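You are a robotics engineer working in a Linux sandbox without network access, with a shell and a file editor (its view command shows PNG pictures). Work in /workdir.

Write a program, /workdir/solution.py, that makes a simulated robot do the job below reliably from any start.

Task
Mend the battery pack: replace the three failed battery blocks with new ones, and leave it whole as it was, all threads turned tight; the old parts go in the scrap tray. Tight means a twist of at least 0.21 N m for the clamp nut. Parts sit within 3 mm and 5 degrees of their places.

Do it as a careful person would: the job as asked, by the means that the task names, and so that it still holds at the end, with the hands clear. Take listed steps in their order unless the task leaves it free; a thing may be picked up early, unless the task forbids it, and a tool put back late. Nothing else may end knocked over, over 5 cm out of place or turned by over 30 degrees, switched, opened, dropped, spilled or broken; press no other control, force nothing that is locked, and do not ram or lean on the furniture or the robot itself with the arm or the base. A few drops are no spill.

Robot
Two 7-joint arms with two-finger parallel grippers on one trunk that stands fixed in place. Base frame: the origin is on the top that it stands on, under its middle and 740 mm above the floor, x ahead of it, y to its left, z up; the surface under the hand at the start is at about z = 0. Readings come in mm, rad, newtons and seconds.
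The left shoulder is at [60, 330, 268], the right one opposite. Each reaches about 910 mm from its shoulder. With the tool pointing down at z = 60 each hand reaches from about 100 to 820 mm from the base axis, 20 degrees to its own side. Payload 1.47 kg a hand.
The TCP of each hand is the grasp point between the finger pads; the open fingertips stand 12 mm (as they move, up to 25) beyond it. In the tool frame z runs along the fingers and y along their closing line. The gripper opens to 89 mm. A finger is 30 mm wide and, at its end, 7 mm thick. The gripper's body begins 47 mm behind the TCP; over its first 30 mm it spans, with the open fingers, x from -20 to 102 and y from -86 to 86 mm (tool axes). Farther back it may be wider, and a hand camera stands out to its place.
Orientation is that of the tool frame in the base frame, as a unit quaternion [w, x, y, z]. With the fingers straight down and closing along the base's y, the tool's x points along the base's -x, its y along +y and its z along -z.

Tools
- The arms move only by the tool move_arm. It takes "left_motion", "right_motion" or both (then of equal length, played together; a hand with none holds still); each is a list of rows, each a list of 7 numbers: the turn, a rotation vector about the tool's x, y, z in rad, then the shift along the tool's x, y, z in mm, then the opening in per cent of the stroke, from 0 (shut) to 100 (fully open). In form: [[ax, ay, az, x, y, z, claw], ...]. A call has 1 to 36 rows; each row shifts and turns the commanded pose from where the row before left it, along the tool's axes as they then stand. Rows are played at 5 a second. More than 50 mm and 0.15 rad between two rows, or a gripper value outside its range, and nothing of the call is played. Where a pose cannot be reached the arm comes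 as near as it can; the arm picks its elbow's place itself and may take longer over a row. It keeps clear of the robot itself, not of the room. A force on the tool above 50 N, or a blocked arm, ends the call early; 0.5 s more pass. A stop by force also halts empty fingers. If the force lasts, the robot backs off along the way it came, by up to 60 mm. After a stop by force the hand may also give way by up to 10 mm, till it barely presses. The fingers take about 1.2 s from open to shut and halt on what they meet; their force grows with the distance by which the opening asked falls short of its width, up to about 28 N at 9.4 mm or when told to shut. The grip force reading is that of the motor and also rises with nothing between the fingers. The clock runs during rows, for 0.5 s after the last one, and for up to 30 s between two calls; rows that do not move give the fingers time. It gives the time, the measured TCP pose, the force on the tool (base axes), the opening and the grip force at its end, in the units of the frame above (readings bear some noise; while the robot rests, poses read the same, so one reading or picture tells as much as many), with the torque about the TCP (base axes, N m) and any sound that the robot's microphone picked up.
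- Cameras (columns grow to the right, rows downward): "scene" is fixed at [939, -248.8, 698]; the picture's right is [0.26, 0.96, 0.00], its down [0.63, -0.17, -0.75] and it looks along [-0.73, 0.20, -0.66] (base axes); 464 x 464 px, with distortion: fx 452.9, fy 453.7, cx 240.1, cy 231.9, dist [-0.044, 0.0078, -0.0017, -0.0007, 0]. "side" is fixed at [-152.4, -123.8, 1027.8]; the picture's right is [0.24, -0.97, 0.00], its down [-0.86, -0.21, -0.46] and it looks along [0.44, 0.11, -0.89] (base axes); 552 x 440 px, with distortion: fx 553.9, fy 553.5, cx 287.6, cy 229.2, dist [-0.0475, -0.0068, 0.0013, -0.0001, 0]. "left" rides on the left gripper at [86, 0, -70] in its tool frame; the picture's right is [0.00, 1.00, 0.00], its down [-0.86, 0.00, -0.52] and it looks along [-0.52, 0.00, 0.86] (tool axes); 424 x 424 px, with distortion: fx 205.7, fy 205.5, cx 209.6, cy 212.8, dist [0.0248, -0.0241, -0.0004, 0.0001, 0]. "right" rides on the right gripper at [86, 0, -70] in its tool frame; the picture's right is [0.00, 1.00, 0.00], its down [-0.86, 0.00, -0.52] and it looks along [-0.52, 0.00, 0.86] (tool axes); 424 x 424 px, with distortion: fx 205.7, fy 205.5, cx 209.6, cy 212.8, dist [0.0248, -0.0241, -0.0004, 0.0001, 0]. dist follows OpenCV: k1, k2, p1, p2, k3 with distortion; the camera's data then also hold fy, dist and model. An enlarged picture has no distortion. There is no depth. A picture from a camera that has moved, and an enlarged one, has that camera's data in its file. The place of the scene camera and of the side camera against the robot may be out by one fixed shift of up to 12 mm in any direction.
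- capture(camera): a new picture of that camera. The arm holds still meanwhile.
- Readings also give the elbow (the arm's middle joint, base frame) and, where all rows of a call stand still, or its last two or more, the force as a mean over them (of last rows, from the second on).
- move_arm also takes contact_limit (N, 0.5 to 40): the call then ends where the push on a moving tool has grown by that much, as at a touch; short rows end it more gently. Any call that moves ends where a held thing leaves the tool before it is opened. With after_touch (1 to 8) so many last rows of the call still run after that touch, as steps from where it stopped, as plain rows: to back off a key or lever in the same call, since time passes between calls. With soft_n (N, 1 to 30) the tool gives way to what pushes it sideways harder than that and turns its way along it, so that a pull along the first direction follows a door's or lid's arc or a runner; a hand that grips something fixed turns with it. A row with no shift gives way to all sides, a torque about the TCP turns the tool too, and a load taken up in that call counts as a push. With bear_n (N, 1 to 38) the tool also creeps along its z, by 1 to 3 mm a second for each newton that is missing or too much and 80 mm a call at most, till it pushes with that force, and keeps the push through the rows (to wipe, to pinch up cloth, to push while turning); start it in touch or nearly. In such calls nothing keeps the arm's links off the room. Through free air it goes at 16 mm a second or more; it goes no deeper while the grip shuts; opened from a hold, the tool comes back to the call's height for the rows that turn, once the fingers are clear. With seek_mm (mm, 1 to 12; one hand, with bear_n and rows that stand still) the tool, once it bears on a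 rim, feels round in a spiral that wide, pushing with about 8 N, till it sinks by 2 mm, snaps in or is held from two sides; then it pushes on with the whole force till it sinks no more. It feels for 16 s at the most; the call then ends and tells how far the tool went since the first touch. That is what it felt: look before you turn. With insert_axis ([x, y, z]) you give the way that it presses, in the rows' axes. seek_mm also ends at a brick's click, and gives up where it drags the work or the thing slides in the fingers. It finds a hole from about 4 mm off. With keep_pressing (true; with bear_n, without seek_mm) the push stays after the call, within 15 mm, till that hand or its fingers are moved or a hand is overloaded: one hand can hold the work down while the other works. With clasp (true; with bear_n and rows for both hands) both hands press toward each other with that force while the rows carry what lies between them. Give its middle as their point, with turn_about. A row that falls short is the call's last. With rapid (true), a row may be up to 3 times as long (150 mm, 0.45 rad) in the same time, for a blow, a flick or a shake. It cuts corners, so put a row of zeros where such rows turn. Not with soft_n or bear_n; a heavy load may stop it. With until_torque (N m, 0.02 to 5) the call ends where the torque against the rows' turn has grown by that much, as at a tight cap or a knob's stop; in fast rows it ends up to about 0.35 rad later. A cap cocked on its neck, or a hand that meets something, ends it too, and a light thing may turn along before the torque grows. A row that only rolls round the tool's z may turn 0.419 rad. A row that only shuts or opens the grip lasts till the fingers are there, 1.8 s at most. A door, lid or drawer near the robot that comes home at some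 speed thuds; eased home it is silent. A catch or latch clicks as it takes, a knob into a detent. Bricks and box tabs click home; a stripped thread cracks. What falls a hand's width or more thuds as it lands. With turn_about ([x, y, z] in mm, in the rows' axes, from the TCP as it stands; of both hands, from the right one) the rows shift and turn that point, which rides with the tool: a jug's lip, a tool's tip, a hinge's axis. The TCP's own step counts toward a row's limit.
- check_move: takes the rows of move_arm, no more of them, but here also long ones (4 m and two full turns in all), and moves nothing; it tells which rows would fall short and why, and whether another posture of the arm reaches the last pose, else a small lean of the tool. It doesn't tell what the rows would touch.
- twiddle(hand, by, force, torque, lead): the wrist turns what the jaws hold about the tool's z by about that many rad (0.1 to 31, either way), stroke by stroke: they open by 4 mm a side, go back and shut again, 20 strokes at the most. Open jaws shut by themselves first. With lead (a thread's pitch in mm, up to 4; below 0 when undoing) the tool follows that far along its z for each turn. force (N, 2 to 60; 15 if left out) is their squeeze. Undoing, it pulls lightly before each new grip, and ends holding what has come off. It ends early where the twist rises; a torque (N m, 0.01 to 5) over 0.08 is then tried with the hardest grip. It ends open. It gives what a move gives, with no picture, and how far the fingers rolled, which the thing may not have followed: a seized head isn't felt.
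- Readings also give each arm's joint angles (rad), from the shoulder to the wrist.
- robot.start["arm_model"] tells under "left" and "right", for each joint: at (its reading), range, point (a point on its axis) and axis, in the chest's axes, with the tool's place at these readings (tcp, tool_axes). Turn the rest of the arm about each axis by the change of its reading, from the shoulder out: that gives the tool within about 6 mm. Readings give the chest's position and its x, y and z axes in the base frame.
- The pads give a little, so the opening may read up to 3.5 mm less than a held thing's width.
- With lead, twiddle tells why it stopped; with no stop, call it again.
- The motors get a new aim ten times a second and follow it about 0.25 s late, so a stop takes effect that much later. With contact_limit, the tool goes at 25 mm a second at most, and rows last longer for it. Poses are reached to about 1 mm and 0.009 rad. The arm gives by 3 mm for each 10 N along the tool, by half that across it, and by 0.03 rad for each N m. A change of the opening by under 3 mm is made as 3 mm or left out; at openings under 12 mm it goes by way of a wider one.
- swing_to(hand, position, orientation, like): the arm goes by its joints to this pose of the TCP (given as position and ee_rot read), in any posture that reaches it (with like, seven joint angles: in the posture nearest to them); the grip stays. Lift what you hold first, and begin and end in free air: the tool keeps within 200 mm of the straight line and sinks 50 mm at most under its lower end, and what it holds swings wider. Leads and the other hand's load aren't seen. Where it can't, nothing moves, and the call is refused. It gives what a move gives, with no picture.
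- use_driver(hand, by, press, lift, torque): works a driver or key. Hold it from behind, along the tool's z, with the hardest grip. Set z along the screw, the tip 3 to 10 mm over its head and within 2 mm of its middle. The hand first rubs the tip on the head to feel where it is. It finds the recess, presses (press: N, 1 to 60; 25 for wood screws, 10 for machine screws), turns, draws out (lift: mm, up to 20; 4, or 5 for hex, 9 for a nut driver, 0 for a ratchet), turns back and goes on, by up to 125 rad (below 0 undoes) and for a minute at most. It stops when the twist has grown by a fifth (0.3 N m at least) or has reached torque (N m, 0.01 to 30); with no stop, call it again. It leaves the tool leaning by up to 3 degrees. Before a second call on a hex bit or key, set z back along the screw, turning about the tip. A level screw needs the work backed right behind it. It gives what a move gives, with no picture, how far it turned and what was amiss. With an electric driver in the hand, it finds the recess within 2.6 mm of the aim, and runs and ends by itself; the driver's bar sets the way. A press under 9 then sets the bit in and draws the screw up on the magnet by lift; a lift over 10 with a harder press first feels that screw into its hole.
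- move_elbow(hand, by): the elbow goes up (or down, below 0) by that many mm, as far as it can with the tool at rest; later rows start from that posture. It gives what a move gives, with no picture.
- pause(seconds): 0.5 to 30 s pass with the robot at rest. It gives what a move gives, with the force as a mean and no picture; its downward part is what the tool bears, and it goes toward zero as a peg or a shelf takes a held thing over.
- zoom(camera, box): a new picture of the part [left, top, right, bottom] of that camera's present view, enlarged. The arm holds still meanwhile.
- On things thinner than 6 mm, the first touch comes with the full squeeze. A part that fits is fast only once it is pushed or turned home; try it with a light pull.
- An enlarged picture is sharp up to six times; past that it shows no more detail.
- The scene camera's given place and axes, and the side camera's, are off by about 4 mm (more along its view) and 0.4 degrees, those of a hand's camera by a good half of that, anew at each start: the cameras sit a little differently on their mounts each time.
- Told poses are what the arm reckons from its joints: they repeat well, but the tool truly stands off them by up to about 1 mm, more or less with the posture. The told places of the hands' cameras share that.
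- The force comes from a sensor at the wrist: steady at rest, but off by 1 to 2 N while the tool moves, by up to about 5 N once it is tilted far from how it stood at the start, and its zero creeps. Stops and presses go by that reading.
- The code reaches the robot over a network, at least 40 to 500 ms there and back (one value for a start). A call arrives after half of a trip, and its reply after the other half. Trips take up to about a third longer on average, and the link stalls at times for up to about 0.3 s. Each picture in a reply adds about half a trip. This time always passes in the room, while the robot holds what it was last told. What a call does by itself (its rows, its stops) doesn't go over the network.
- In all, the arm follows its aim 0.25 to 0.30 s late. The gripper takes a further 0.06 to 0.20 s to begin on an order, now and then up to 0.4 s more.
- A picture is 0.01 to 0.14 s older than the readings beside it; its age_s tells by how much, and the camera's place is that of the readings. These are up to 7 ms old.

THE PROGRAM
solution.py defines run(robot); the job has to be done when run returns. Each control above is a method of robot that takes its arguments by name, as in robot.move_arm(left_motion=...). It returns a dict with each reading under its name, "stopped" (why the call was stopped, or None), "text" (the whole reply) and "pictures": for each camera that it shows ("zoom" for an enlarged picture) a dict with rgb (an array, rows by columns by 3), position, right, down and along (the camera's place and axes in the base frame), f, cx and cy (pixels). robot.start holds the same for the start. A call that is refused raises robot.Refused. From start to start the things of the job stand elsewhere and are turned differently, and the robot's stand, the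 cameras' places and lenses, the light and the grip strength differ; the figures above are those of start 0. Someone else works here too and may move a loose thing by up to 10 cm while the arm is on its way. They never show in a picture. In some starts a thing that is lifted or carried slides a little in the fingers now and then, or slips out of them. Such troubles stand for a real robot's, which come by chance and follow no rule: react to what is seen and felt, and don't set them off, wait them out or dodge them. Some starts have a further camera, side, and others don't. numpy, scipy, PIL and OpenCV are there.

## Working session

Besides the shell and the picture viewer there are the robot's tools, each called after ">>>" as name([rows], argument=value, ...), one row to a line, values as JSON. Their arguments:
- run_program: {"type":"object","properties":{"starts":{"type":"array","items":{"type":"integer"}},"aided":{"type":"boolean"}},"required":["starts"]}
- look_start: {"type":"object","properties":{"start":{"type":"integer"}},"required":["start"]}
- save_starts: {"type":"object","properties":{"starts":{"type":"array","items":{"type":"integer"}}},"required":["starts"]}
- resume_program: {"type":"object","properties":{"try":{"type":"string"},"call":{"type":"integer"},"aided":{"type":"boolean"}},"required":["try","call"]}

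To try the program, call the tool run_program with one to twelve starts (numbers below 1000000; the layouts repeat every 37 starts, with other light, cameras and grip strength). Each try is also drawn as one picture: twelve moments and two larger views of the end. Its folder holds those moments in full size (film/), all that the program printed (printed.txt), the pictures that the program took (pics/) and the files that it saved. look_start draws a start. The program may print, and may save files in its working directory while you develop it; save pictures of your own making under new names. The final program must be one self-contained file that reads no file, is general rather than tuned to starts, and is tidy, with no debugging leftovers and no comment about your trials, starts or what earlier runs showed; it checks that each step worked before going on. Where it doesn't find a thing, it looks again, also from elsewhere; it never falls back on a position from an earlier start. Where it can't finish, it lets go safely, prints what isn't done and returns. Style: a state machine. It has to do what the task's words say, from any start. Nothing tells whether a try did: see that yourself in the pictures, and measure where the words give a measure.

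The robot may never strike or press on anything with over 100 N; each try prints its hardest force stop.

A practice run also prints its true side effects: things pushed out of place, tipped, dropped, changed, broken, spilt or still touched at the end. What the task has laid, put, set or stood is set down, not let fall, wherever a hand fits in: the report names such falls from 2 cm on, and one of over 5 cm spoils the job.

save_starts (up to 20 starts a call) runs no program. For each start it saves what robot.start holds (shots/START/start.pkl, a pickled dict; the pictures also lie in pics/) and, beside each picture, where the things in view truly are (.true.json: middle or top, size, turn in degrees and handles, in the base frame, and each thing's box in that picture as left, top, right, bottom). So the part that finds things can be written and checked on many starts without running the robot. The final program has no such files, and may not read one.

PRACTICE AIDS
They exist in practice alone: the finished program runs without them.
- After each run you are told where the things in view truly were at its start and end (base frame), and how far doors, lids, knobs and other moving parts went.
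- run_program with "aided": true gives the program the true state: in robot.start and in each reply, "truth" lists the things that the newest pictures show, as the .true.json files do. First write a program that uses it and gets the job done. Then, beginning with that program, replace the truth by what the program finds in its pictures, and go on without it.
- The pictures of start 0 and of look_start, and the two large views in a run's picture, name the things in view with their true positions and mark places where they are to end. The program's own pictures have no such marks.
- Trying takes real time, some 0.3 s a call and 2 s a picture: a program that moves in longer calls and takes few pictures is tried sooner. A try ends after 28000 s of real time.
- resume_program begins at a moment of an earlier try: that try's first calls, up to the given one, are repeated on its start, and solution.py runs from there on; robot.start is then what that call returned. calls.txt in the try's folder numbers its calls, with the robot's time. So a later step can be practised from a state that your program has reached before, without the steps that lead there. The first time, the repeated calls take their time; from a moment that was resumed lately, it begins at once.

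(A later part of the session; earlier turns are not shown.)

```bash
            points = np.array([apply(T, hull) for T in way])
            if points[..., 2].min() > SAFE_HEIGHT - 8 and gap(points, things).min() > margin:
                return arm.line(start) + way + arm.line(target, start=end)
        raise Trouble(f'there is no way for the {arm.side} arm')
E
python - <<'E'
m=open('/workdir/src/b_models.py').read()
m=m.replace("COLUMN = Model([rod('any', 0, 0, (0, 400), 62)], (), (), 0, 1)\n","COLUMN = Model([rod('any', 0, 0, (0, 500), 62)], (), (), 0, 1)     # the robot's post, and each of its shoulders\nLEAFLET = Model([slab('any', 95, 225, (0, 375))], (), (), 0, 360)\n")
open('/workdir/src/b_models.py','w').write(m)
E
cat > src/f_hands.py <<'E'


# ---------------------------------------------------------------- handling

# How far each freedom of a pose may be off before a fit: x, y, z, roll, pitch, yaw.
STANDING, END_SEEN, LYING = (5, 5, 0.01, 0.01, 0.01, 4), (0.1, 5, 0.7, 0.01, 0.01, 2), (3, 3, 3, 3, 3, 3)
# Shifts along and across a part, and turns, that are tried in turn when it does not go in.
NUDGES = ((0, 0, 0), (1.4, 0, 0), (-1.4, 0, 0), (0, 1.4, 0), (0, -1.4, 0), (0, 0, 0.5), (0, 0, -0.5),
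          (2.8, 0, 0), (-2.8, 0, 0))
GOOD_FIT = 0.45


class Hands:
    """The skills that the steps of the job are made of. One arm works at a time; the other is parked."""

    def __init__(self, robot, parts):
        self.arms = [Arm(robot, side) for side in ('left', 'right')]
        self.arm = self.arms[0]
        self.bench = Bench(parts, self.arms)

    # -- getting about

    def travel(self, target):
        self.arm.fly(self.bench.route(self.arm, target))

    def approach(self, T):
        self.travel(self.bench.hover(self.arm, T))

    def rise(self):
        self.arm.fly(self.arm.line(self.bench.hover(self.arm, self.arm.aim), 12))

    def park(self, arm):
        if not arm.parked:
            self.arm = arm
            self.travel(arm.upright(330, arm.sign * 500, 380, np.clip(arm.winding(arm.aim), 60, 300)))
            arm.parked = True

    def use(self, arm):
        self.park(self.arms[arm is self.arms[0]])
        self.arm = arm

    def nearest(self, T):
        return min(self.arms, key=lambda arm: arm.polar(T)[0])

    def can_go(self, T):
        """Whether the working arm gets to a pose, coming from above."""
        above = self.bench.hover(self.arm, T)
        try:
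            return self.arm.reaches(self.bench.route(self.arm, above) + self.arm.line(T, 20, above))
        except Trouble:
            return False

    def first_reachable(self, choices):
        """The first of some (arm, tool pose, opening, choice) that can be reached; that arm is then the working one."""
        missed = []
        for arm, tool, opening, choice in choices:
            if len(missed) > 24:
                break
            if not any(other is arm and alike(T, tool, 70, 14) for other, T in missed):
                self.use(arm)
                arm.opening = opening
                if self.can_go(tool):
                    return choice
                missed.append((arm, tool))
        return None

    def advance(self, target, slack, overshoot=0.0):
        """Goes in to a pose from above, feeling its way; tells whether it came within slack mm of it."""
        arm, way = self.arm, (backed(target, 1) - target)[:3, 3]
        above = backed(target, (arm.aim - target)[:3, 3] @ way)
        if not alike(arm.aim, above, 0.15, 0.1):
            arm.fly(arm.line(above))
        for limit in (4, 9):
            arm.feel(backed(target, -overshoot), limit)
            if (arm.pose - target)[:3, 3] @ way < slack:
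                return True
        return False

    # -- looking

    def look(self, focus, *skip):
        return self.arm.look(focus).expect(self.bench.things(*skip), self.bench.top)

    def orbit(self, centre, height, aside, focus, turn):
        """Views from all round a place, as far as the arm gets there."""
        arm, views = self.arm, []
        windings = np.array([30, 120, 210, 300]) + turn % 30
        for winding in windings[::-1 if arm.winding(arm.aim) > 180 else 1]:
            x, y = apply(arm.upright(*centre, 0, winding), (aside, 0, 0))[:2]
            offset = np.array([max(x, 210), y]) - arm.shoulder
            x, y = arm.shoulder + offset * np.clip(np.linalg.norm(offset), 270, 600) / np.linalg.norm(offset)
            tool = self.bench.hover(arm, arm.upright(x, y, height, winding))
            if self.can_go(tool):
                self.travel(tool)
                views.append(self.look(focus))
        return views

    def sight(self, part, spread=STANDING):
        """Looks at a part where it is thought to be and refines its pose; tells whether it is there."""
        model, views = part.model, [self.look(apply(part.pose, part.model.corners * 1.1), part)]
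        nearby = refine(views, model, np.array([part.pose] * 4), ((4, 600, 8, 8), (2, 2000, 8, 2)), True)[0]
        for T in (part.pose, nearby) if part.place != 'astray' else ():
            T, _, quality = fit(views, model, T, spread)
            if quality > GOOD_FIT:
                part.pose = levelled(T, part.pose[2, 3])
                return True
        here, there = (weigh(views, model.skin, T[None])[0][0] for T in (part.pose, nearby))
        part.lost = likeness(views, model, part.pose)[0] < 0.5 or here < 0.75 * there
        return not part.lost

    # -- taking

    def close_in(self, part):
        """Brings the open fingers round a part, looking on the way; tells whether it stayed where it was."""
        grip, length = self.arm.grip, part.model.half[0]
        long = length > 100 and part.place != 'astray' and grip.cost == 0
        self.approach(part.pose @ grip.pose @ pose(x=length - 90 if long else 0))   # with the near end in view
        if not self.sight(part):
            return False
        if long:
            self.approach(part.pose @ grip.pose)
        for way in (0,) if part.place == 'pack' or part.model.half[2] > 25 else (32, 0):
            if not self.advance(backed(part.pose @ grip.pose, way), 2.5):
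                part.lost = part.place != 'pack'
                part.failures.append(grip)
                raise Trouble(f'the fingers do not get round the {part.name}')
            if part.place != 'pack' and not self.sight(part, END_SEEN if long else STANDING):
                self.rise()
                return False
        return True

    def reach_for(self, part, arms, rank):
        """Brings open fingers round a part. Where no grip fits, it is drawn into the open instead."""
        ways = self.bench.grasps(part, part.pose, arms, rank)
        grip = self.first_reachable((arm, part.pose @ grip.pose, opening, grip) for arm, grip, opening in ways)
        if grip is None:
            self.drag(part)
            return False
        self.arm.grip = grip
        return self.close_in(part)

    def squeeze(self, part):
        arm = self.arm
        arm.set_fingers(0)
        if abs(arm.width - arm.grip.width) > (4 if arm.grip.cost == 0 else 7):
            part.lost = part.place != 'pack'
            part.failures.append(arm.grip)
            raise Trouble(f'the fingers did not close on the {part.name}')

    def take_up(self, part):
        """Counts the part between the fingers as held. They centre it and square it up."""
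        arm = self.arm
        off = untwist(inv(arm.pose) @ part.pose @ arm.grip.pose)
        arm.load, arm.held, part.place = part, twist(off * (1, 0, 1, 0, 1, 0)) @ inv(arm.grip.pose), 'hand'

    def pick(self, part, arms, rank):
        """Takes a part up; tells whether it has it. One that lies astray may be caught, so it is lifted gently."""
        if not self.reach_for(part, arms, rank):
            return False
        arm, astray = self.arm, part.place == 'astray'
        self.squeeze(part)
        self.take_up(part)
        before = arm.aim
        if astray and arm.feel(self.bench.hover(arm, before), 18):
            arm.feel(before, 10)
            self.let_go('astray')
            part.lost = True
            part.failures.append(arm.grip)
            raise Trouble(f'the {part.name} is caught')
        self.rise()
        part.failures = []
        return True

    def drag(self, part):
        """Draws a part toward open room, with shut fingertips pressed on it."""
        if part.place == 'pack':
            raise Trouble(f'no hand gets to the {part.name}')
        things, skin, hand = self.bench.things(part), part.model.skin[:400], gripper_points(0)
        points, middle = apply(part.pose, skin[:, :3]), apply(part.pose, part.model.centre)
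        tops = points[skin[:, 3:6] @ part.pose[2, :3] > 0.7 * np.linalg.norm(skin[:, 3:6], axis=1)]
        tops = tops[np.argsort(np.linalg.norm((tops - middle)[:, :2], axis=1) - tops[:, 2])[:60:4]]
        ways = ring(0, 0, 0, 50)
        rooms = gap(points + np.multiply.outer((0.1, 0.3, 0.6, 1), ways)[:, :, None], things).min(-1)
        worth = np.minimum(rooms, 30).sum(0) + 20 * np.minimum(rooms.min(0), 0) - np.hypot(*(middle + ways - (350, 0, 0)).T[:2]) / 20

        def choices():
            for way, top, yaw, arm in product(ways[np.argsort(-worth)[:3]], tops, range(0, 360, 30), self.arms):
                tool = pose(*top, yaw) @ pose(z=fingertip(0)) @ DOWN
                end = pose(*way) @ tool
                if all(arm.takes(T) and clearance(T, hand, things) > 1.5 for T in (tool, end)):
                    yield arm, tool, 0, (tool, end)

        choice = self.first_reachable(choices())
        if choice is None:
            raise Trouble(f'no hand gets to the {part.name}')
        arm, (tool, end) = self.arm, choice
        self.approach(tool)
        part.lost = True
        if self.advance(tool, 6, overshoot=6):
            arm.bear(arm.line(raised(end, arm.aim[2, 3] - tool[2, 3]), 4), 7)
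        self.rise()

    # -- placing

    def let_go(self, place, height=None):
        """Opens the fingers as far as there is room. With a height, the part is taken to stand level there."""
        arm = self.arm
        part = arm.unload(place)
        tool = arm.aim
        if height is not None:
            part.pose = levelled(part.pose, height)
            tool = part.pose @ inv(arm.held)
        opening = best_opening(tool, arm.grip.width, self.bench.things())[1]
        sunk = 1.5 - apply(arm.aim, gripper_points(opening))[:, 2].min()
        arm.play(arm.line(raised(arm.aim, max(sunk, 0))))
        arm.set_fingers(opening)

    def bring_over(self, spots):
        """Carries the load over the first of the spots that the arm gets to, and gives that spot."""
        arm = self.arm
        spot = self.first_reachable((arm, spot @ inv(arm.held), 0, spot) for spot in spots)
        if spot is None:
            raise Trouble(f'there is no room for the {arm.load.name}')
        self.approach(spot @ inv(arm.held))
        return spot

    def set_down(self, spot, place):
        """Lays the load on a spot that the hand is over. If it does not stand there as meant, it counts as lost."""
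        arm, part = self.arm, self.arm.load
        if not self.advance(spot @ inv(arm.held), SLIDE, overshoot=6):
            self.bench.bare[np.linalg.norm(self.bench.floor - spot[:3, 3], axis=-1) < 40] = 0
            for other in self.bench.parts:
                near = other.place in ('table', 'tray', 'astray') and np.linalg.norm((other.pose - spot)[:2, 3]) < 250
                other.lost |= near
            raise Trouble(f'the {part.name} met something on its way down')
        self.let_go(*((place, spot[2, 3]) if arm.grip.cost == 0 else ('astray',)))
        self.rise()
        part.lost = part.place == 'astray' or not self.sight(part)

    def insert(self, goal, holds):
        """Brings the load down into its seat, trying round it until it goes in and holds."""
        for nudge in NUDGES:
            tool = goal @ pose(*nudge[:2], 0, nudge[2]) @ inv(self.arm.held)
            self.approach(tool)
            if self.advance(tool, SLIDE, overshoot=5) and holds():
                return
            self.rise()
        raise Trouble(f'the {self.arm.load.name} does not go into its place')

    def snaps(self):
        """Presses the load down, harder and harder; tells whether it snapped home."""
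        for force in (24, 30, 36):
            self.arm.bear([self.arm.aim] * 6, force)
            if self.arm.heard('snap'):
                return True
        return False

    def probe(self, T):
        """How far above a pose the shut fingertips meet something."""
        tool = T @ pose(z=fingertip(0)) @ DOWN
        self.arm.set_fingers(0)
        self.approach(tool)
        self.advance(tool, 2, overshoot=4)
        height = (self.arm.pose - tool)[2, 3]
        self.rise()
        return height

    # -- threads

    def stroke(self, nut, way, **options):
        """Takes a fresh grip on a nut and turns it clockwise (way 1) or back (way -1) as far as the wrist goes."""
        arm, axis = self.arm, nut.pose[:2, 3]
        if arm.opening < NUT.width:
            arm.set_fingers(NUT.width + 9)
        start = pose(*axis, nut.pose[2, 3] + NUT.height, heading(arm.aim)) @ DOWN
        arm.spin(start, axis, -way * max(arm.room(-way), 0))
        self.squeeze(nut)
        turned, stopped = arm.spin(arm.aim, axis, way * arm.room(way), THREAD, **options)
        nut.pose = raised(nut.pose, -turned * THREAD / 360)
        return turned, stopped

    def on_thread(self):
        """Tries the nut in the fingers with a light pull; if it comes off, it stays lifted."""
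        arm, before = self.arm, self.arm.aim
        if not arm.feel(raised(before, 6), 5, 1.5):
            return False
        arm.play([before])
        return True
E
git mv 2>/dev/null; rm src/f_job.py; cat > src/g_job.py <<'E'


# ---------------------------------------------------------------- the job

class State(Enum):
    SURVEY = auto()
    CALIBRATE = auto()
    READ_BLOCKS = auto()
    MAKE_ROOM = auto()
    UNDO_NUT = auto()
    LIFT_BAR = auto()
    SCRAP_BLOCK = auto()
    FIT_BLOCK = auto()
    FIT_BAR = auto()
    START_NUT = auto()
    TIGHTEN_NUT = auto()
    PUT_ASIDE = auto()
    SEARCH = auto()
    CLEAR_AWAY = auto()
    RECOVER = auto()
    FINISH = auto()


class Job(Hands):
    """The state machine. Each state is a method of the same name; what comes next follows from where the parts are."""

    STATES, SETBACKS = 200, 25      # at the most
    TORQUE = 0.3
    VIEWPOINTS = ((240, 200, 36), (430, 330, 200), (400, 150, 120), (300, 480, 290))   # x, y to the own side, winding

    def __init__(self, robot):
        self.pack, self.tray = Part('pack', PACK, np.eye(4)), Part('scrap tray', TRAY)
        self.nuts = [Part('clamp nut', NUT, pose(0, y, NUT_SEAT)) for y in (-STUD, STUD)]
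        self.clamp = Part('clamp bar', CLAMP_BAR, CLAMP_SEAT)
        self.bus_bars = [Part('red bus bar', RED_BAR, RED_SEAT), Part('black bus bar', BLACK_BAR, BLACK_SEAT)]
        self.blocks = [Part('block', NEW_BLOCK, pose(0, y, FLOOR)) for y in SLOTS]
        self.spares = [Part('new block', NEW_BLOCK) for _ in range(3)]
        self.failed, self.setbacks = [], 0
        self.parts = [self.pack, self.tray, *self.blocks, *self.spares, self.clamp, *self.bus_bars, *self.nuts]
        super().__init__(robot, self.parts)

    def steps(self):
        """The steps of the job that are still to come, in their order, each with what it works on."""
        if any(part.pose is None for part in self.parts):
            yield State.SURVEY, None
        yield from ((State.CALIBRATE, arm) for arm in self.arms if arm.pack is None)
        if not self.failed:
            yield State.READ_BLOCKS, None
        if any(nut.arm is None for nut in self.nuts):
            yield State.MAKE_ROOM, None
        spares = [block for block in self.spares if block.place != 'pack']
        if spares:
            yield from ((State.UNDO_NUT, nut) for nut in self.nuts if nut.place == 'pack')
            yield from ((State.LIFT_BAR, bar) for bar in (self.clamp, *self.bus_bars) if bar.place == 'pack')
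        yield from ((State.SCRAP_BLOCK, block) for block in self.failed if block.place != 'tray')
        yield from ((State.FIT_BLOCK, block) for block in spares)
        yield from ((State.FIT_BAR, bar) for bar in (*self.bus_bars, self.clamp) if bar.place != 'pack')
        yield from ((State.START_NUT, nut) for nut in self.nuts if nut.place != 'pack')
        yield from ((State.TIGHTEN_NUT, nut) for nut in self.nuts[::-1] if not nut.fast)

    def next_state(self):
        """A full hand, a lost part and one that lies in the way come before the next step."""
        state, subject = next(self.steps(), (State.FINISH, None))
        if self.arm.load is not None:
            return State.PUT_ASIDE, self.arm.load
        for part in self.parts:
            if part.lost and state not in (State.SURVEY, State.CALIBRATE):
                return State.SEARCH, part
        for part in self.parts:
            if part.place == 'astray' and part is not subject:
                return State.SCRAP_BLOCK if part in self.failed else State.CLEAR_AWAY, part
        return state, subject

    def run(self, refused):
        state, subject = self.next_state()
        for _ in range(self.STATES):
            if state is State.FINISH or self.setbacks > self.SETBACKS:
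                break
            try:
                getattr(self, state.name.lower())(subject)
                state, subject = self.next_state()
            except (Trouble, refused) as trouble:
                print(f'{state.name}: {trouble}')
                self.setbacks += 1
                state, subject = State.RECOVER, trouble
        self.finish(refused)

    # -- looking

    def overview(self, x, y, winding):
        views = []
        for self.arm in self.arms:
            if self.arm.load is None:
                self.arm.opening = Arm.STROKE
                self.travel(self.arm.upright(x, self.arm.sign * y, 380, winding))
                views.append(self.look(None))
        return views

    def find(self, views, parts, place, centre, half):
        """Places parts of one kind where the views show such a thing standing that is not yet known."""
        model, missing = parts[0].model, [part for part in parts if part.pose is None]
        hits = detect(views, model, centre, half, 2.5 if model.width else 4.0, len(parts) + 6) if missing else ()
        for score, T in hits:
            if missing and score > 0.6 and gap(raised(T, 2)[None, :3, 3], self.bench.things())[0] > 0:
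                part = missing.pop(0)
                part.place, part.pose, part.lost = place, T, False
        return not missing

    def survey(self, _):
        """Looks over the table with both hands, from more and more sides, until every part is found."""
        views = []
        for viewpoint in self.VIEWPOINTS:
            views += self.overview(*viewpoint)
            if self.pack.pose is None and self.find(views, [self.pack], 'pack', (350, 0), (220, 330)):
                self.seat_pack(self.pack.pose)
                self.bench.chart(views, self.pack.pose)
            if self.pack.pose is not None and all([self.find(views, [self.tray], 'tray', (340, 0), (320, 630)),
                                                   self.find(views, self.spares, 'table', (340, 0), (320, 630))]):
                return
        raise Trouble('not everything is to be seen')

    def seat_pack(self, T):
        for part in self.parts:
            if part.home is not None:
                part.place, part.pose, part.lost = 'pack', T @ part.home, False

    def calibrate(self, arm):
        """Finds the pack and the camera's mount together, from the bus bars' signs seen with the wrist all round."""
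        self.use(arm)
        arm.opening, arm.mount, views = Arm.STROKE, np.eye(4), []
        for along, height, winding in ((0, 290, 45), (-60, 210, 45), (0, 200, 130), (60, 210, 220), (0, 200, 310)):
            self.travel(arm.upright(*apply(self.pack.pose, (0, arm.sign * along, height)), winding))
            views.append(arm.look(apply(self.pack.pose, patch(0, 0, 84, 120, 220 if views else 360))))
        T = detect(views[:1], PACK, self.pack.pose[:2, 3], (24, 24), 3)[0][1]
        T, rough, _ = fit(views[:1], GAUGE, T, (5, 5, 0.01, 0.01, 0.01, 2), (6, 3, 1.5), (3, 3, 6, 0.3, 0.3, 0.3))
        for view in views:
            view.camera = view.told @ rough
        T, fine, quality = fit(views, GAUGE, T, (5, 5, 0.01, 0.15, 0.15, 2), (8, 5, 3, 1.5, 1), (3, 3, 3, 0.3, 0.3, 0.3))
        if quality < 0.6:
            self.pack.pose = None
            raise Trouble(f'the pack is not seen well by the {arm.side} camera')
        arm.mount, arm.pack = rough @ fine, levelled(T, 0)
        self.seat_pack(arm.pack)

    def read_blocks(self, _):
        """Tells the failed blocks by their orange labels, which show between the bars."""
        arm, views = self.arm, []
        poses = np.array([block.pose for block in self.blocks])
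        for winding in (310, 220, 130, 40):
            self.travel(arm.upright(*arm.pack[:2, 3], 260, winding))
            views.append(self.look(apply(arm.pack, PACK.corners)))
            orange, green = (np.divide(*weigh(views, model.skin[model.skin[:, 6] > 2], poses, False))
                             for model in (FAILED_BLOCK, NEW_BLOCK))
            if (orange > green).sum() == len(self.spares) and abs(orange - green).min() > 0.25:
                self.failed = [block for block, failed in zip(self.blocks, orange > green) if failed]
                for block, spare in zip(self.failed, self.spares):
                    block.name, block.model, spare.home = 'failed block', FAILED_BLOCK, block.home
                return
        raise Trouble('the failed blocks cannot be told')

    def search(self, part):
        """Looks for a part round where it was, then over the whole table, and at last closely from all sides."""
        holder = part in (self.pack, self.tray)
        aboard = [other for other in self.parts if other is part or holder and other.place == part.place]
        model = joined([(other.model, inv(part.pose) @ other.pose) for other in aboard]) if holder else part.model
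        centre, turn = apply(part.pose, model.centre)[:2], 13 * self.setbacks
        for other in aboard:
            other.lost = True

        def seen_at(centre, half):
            places = np.vstack([grid(centre, half, 6, z).reshape(-1, 3) for z in range(6, 125, 10)])
            T = locate(views, model, places, holder)
            match, gain = likeness(views, model, T)
            return T if match > (0.4 if holder else 0.58) and gain > 0.15 else None

        def look_round(centre, *viewpoint):
            self.use(self.arm if self.arm.load else self.nearest(pose(*centre)))
            self.arm.opening = 0 if self.arm.load else Arm.STROKE
            return self.orbit(centre, *viewpoint, turn)

        views = look_round(centre, 300, 0, None)
        T = seen_at(centre, (250, 250))
        for viewpoint in self.VIEWPOINTS:
            if T is None:
                views += self.overview(*viewpoint)
                T = seen_at((330, 0), (330, 600))
        if T is not None:
            centre = apply(T, model.centre)[:2]
            self.check_others(views, (model, T))
            views = look_round(centre, 210, 50, apply(T, model.centre + (model.corners - model.centre) * 1.4))
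            T = seen_at(centre, (model.half.max() + 20,) * 2)
        if T is None:
            raise Trouble(f'the {part.name} is nowhere to be seen')
        T = min((T @ pose(yaw=yaw) for yaw in range(0, 360, max(model.period, 180 + 180 * (part is self.pack)))),
                key=lambda T: abs(wrap(heading(T) - heading(part.pose))))
        fitted, _, quality = fit(views, model, T, STANDING if holder else LYING)
        T = fitted if quality > GOOD_FIT and tilt(T) < 45 else T
        if holder:
            self.shift(part, levelled(T, 0) @ inv(self.arm.pack if part is self.pack else part.pose))
        else:
            self.settle(part, T)

    def check_others(self, views, found):
        """Counts loose parts as lost that the views do not show where they were."""
        for part in self.parts:
            if part.place in ('table', 'astray') and not part.lost:
                seen = weigh(views, part.model.skin, part.pose[None])[1][0] * 300 ** 2 > part.model.half[:2].prod()
                hidden = gap(apply(part.pose, part.model.corners), [found]).min() < 20
                part.lost = seen and not hidden and likeness(views, part.model, part.pose)[0] < 0.3

    def shift(self, holder, move):
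        """Takes note that the pack or the tray has moved, with all that is in it."""
        corners = apply(holder.pose, holder.model.corners)
        move = move if abs(apply(move, corners) - corners).max() > 0.8 else np.eye(4)
        for part in self.parts:
            if part.place == holder.place:
                part.pose, part.lost = move @ part.pose, False
        for arm in self.arms if holder is self.pack else ():
            arm.pack = move @ arm.pack

    def settle(self, part, T):
        """Takes note of where a part was found."""
        body = apply(inv(self.tray.pose) @ T, part.model.skin[:, :3])
        in_tray = (abs(body[:, :2]) < TRAY.half[:2]).all() and body[:, 2].min() < 12
        part.pose, part.lost = T, False
        if part.place == 'pack' and alike(T, self.arm.pack @ part.home, 9 if part in self.nuts else 3, 360):
            part.pose = levelled(T, T[2, 3] if part in self.nuts else part.home[2, 3])
        elif in_tray and part in self.failed:
            part.place = 'tray'
        elif tilt(T) < 8 and T[2, 3] < 3.5 and not in_tray and gap(T[None, :3, 3], [(PACK, self.pack.pose)])[0] > 0:
            part.place, part.pose = 'table', levelled(T, 0)
        else:
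            part.place = 'astray'

    # -- taking apart

    def make_room(self, _):
        """Chooses an arm and a spot on the table for each part that has to come off, the long ones first."""
        for part in (self.clamp, *self.bus_bars, *self.nuts):
            arms = [self.nearest(part.pose)] if part.model is NUT else self.arms
            choices = [(*best, arm) for arm, grip in product(arms, part.model.usual_grips[:2])
                       if arm.takes(part.pose @ grip.pose) or part.model is NUT
                       for best in islice(self.bench.free_spots(arm, part, np.eye(4), grip.pose), 1)]
            if not choices:
                raise Trouble(f'there is no room for the {part.name}')
            _, part.spot, part.arm = min(choices, key=lambda choice: choice[0])

    @staticmethod
    def righting(part):
        """Prices a grip by how near it brings a part to standing, and an arm by whether it knows the part's seat."""
        return lambda arm, grip: 120 * grip.rests[0][0] + 15 * (part.arm not in (None, arm))

    def undo_nut(self, nut):
        arm = nut.arm
        nut.fast = False
        if not self.reach_for(nut, [arm], lambda _, grip: 1000 * grip.cost):
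            return
        nut.home = inv(arm.pack) @ levelled(nut.pose, NUT_SEAT)
        for _ in range(16):
            self.stroke(nut, -1)
            if nut.pose[2, 3] > NUT_START - THREAD and not self.on_thread():
                break
        else:
            raise Trouble('the clamp nut does not come off')
        arm.load, arm.held, nut.place = nut, inv(arm.grip.pose), 'hand'
        nut.pose = arm.pose @ arm.held
        self.rise()

    def lift_bar(self, bar):
        arm = bar.arm
        if self.reach_for(bar, [arm], lambda _, grip: 1000 * grip.cost):
            self.squeeze(bar)
            self.take_up(bar)
            bar.home = inv(arm.pack) @ levelled(arm.pose @ arm.held, bar.home[2, 3])    # as this arm feels it
            arm.play(arm.line(raised(arm.aim, 16), 4))
            self.rise()

    def clear_away(self, part):
        self.pick(part, self.arms, self.righting(part))

    def put_aside(self, part):
        """Lays the load on the table, as near to standing as the grip allows, where it can be taken again."""
        arm = self.arm

        def promising(steps, spot):
            ways = self.bench.grasps(part, spot, [arm], self.righting(part))
            return steps % 1 or any(grip.cost == 0 or grip.rests[0][0] < steps for _, grip, _ in islice(ways, 1))

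        def spots():
            for choosy, (steps, rest) in product((True, False), arm.grip.rests):
                free = (spot for _, spot in self.bench.free_spots(arm, part, rest, inv(arm.held)))
                yield from (spot for spot in islice(free, 40) if not choosy or promising(steps, spot))

        spot = self.bring_over(spots())
        part.spot = None
        self.set_down(spot, 'table')

    def scrap_block(self, block):
        arm = self.nearest(self.tray.pose)
        if not self.pick(block, self.arms, lambda other, _: 300 * (other is not arm)) or self.arm is not arm:
            return
        for _ in range(3):
            before = self.tray.pose
            spot = self.bring_over(spot for _, rest in arm.grip.rests
                                   for _, spot in self.bench.free_spots(arm, block, rest, inv(arm.held), self.tray))
            if self.sight(self.tray):
                move, self.tray.pose = self.tray.pose @ inv(before), before
                self.shift(self.tray, move)
            else:
                self.search(self.tray)
            if alike(before, self.tray.pose, 6, 3):
                return self.set_down(spot, 'tray')
        raise Trouble('the scrap tray does not stay put')

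    # -- putting together

    def fetch(self, part):
        """Takes a part up; tells whether it is held so that it can go into its seat."""
        def suits(arm, grip):
            seat = arm.pack @ part.home
            return grip.cost == 0 and (arm is part.arm if part.model is NUT else arm.takes(seat @ grip.pose))

        def rank(arm, grip):
            return self.righting(part)(arm, grip) + 40 * (not suits(arm, grip))

        return self.pick(part, self.arms, rank) and suits(self.arm, self.arm.grip)

    def fit_block(self, block):
        if self.fetch(block):
            arm = self.arm
            goal = arm.pack @ block.home
            self.insert(goal, lambda: self.advance(goal @ inv(arm.held), SLIDE, overshoot=8))
            self.let_go('pack', FLOOR)
            self.rise()
            if not self.sight(block) or not alike(block.pose, goal, 2.2, 3):
                block.place = 'astray'
                raise Trouble('the new block does not stand right in the pack')

    def fit_bar(self, bar):
        if self.fetch(bar):
            seat = self.arm.pack @ bar.home
            self.insert(seat, (lambda: True) if bar is self.clamp else self.snaps)
            self.let_go('pack', seat[2, 3])
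            self.rise()
            if bar is self.clamp and self.probe(raised(bar.pose @ self.arm.grip.pose @ DOWN, 24 - CLAMP_BAR.height)) > 3:
                bar.place, bar.lost = 'astray', True
                raise Trouble('the clamp bar does not lie flat')

    def start_nut(self, nut):
        """Sets a nut on its stud and runs it down, but not yet so far that it could tip the clamp bar."""
        def caught():
            nonlocal turned
            turned = arm.spin(raised(arm.aim, -0.5), (arm.pose @ arm.held)[:2, 3], arm.room(1), THREAD)[0]
            return self.on_thread()

        if not self.fetch(nut):
            return
        arm, turned = self.arm, 0
        stud = (arm.pack @ nut.home)[:2, 3]
        goal = arm.upright(*stud, 0, 180 + arm.sign * Arm.WRIST) @ arm.held
        self.insert(pose(*stud, NUT_START, heading(goal)), caught)
        self.let_go('pack', NUT_START - THREAD * turned / 360)
        nut.pose = pose(*stud, nut.pose[2, 3])
        while nut.pose[2, 3] > NUT_SEAT + 1.6 * THREAD:
            if self.stroke(nut, 1, until_torque=self.TORQUE / 2)[1]:
                break
        arm.set_fingers(NUT.width + 12)
        self.rise()

    def tighten_nut(self, nut):
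        """Turns a nut until, with a fresh grip, it bears the full twist and hardly moves."""
        if not self.reach_for(nut, [nut.arm], lambda _, grip: 1000 * grip.cost):
            return
        stopped, total = False, 0
        for _ in range(12):
            turned, stopped = self.stroke(nut, 1, until_torque=self.TORQUE, step=3 if stopped else 12)
            total += turned
            if stopped and turned < 20:
                break
        else:
            raise Trouble('the clamp nut does not get tight')
        self.arm.set_fingers(NUT.width + 12)
        self.rise()
        nut.fast = True
        if total > 60:      # that may have eased the other one
            self.nuts[nut is self.nuts[0]].fast = False

    # -- setbacks and the end

    def recover(self, trouble):
        """Frees the working hand. Unless a part merely slipped out, the pack may have been pushed."""
        arm = self.arm
        arm.opening = arm.width + 3.5 if arm.load is None and arm.width > 6 and arm.opening == 0 else arm.opening
        arm.set_fingers(arm.opening)
        self.rise()
        if not isinstance(trouble, Slip) and arm.pack is not None and arm.polar(self.pack.pose)[0] < 700:
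            self.pack.lost |= np.linalg.norm((arm.pose - arm.pack)[:2, 3]) < 260

    def finish(self, refused):
        for step in (lambda: self.arm.load and self.put_aside(self.arm.load), lambda: self.recover(None),
                     lambda: [self.park(arm) for arm in self.arms]):
            try:
                step()
            except (Trouble, refused) as trouble:
                print(f'FINISH: {trouble}')
        left = [f"{state.name.lower().replace('_', ' ')} ({getattr(part, 'name', 'all')})" for state, part in self.steps()]
        print('Not done: ' + ', '.join(left) if left else 'The pack is mended.')


def run(robot):
    Job(robot).run(robot.Refused)
E
python - <<'E'
m=open('/workdir/src/b_models.py').read()
m=m.replace("SIGNS = [mark for mark in placed(RED_BAR.marks, RED_SEAT) + placed(BLACK_BAR.marks, BLACK_SEAT) if mark[0] == 'white']",
"SIGNS = [mark for mark in placed(RED_BAR.marks, RED_SEAT) + placed(BLACK_BAR.marks, BLACK_SEAT) if mark[0] == 'white']\nGAUGE = Model(PACK.solids, SIGNS, (), 0, 360)     # the closed pack, by the signs on its bus bars")
open('/workdir/src/b_models.py','w').write(m)
E
grep -n "PACK" old/src_v1/b_models.py
```

```text
53:PACK = Model((130, 336, STUD_TOP),
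```

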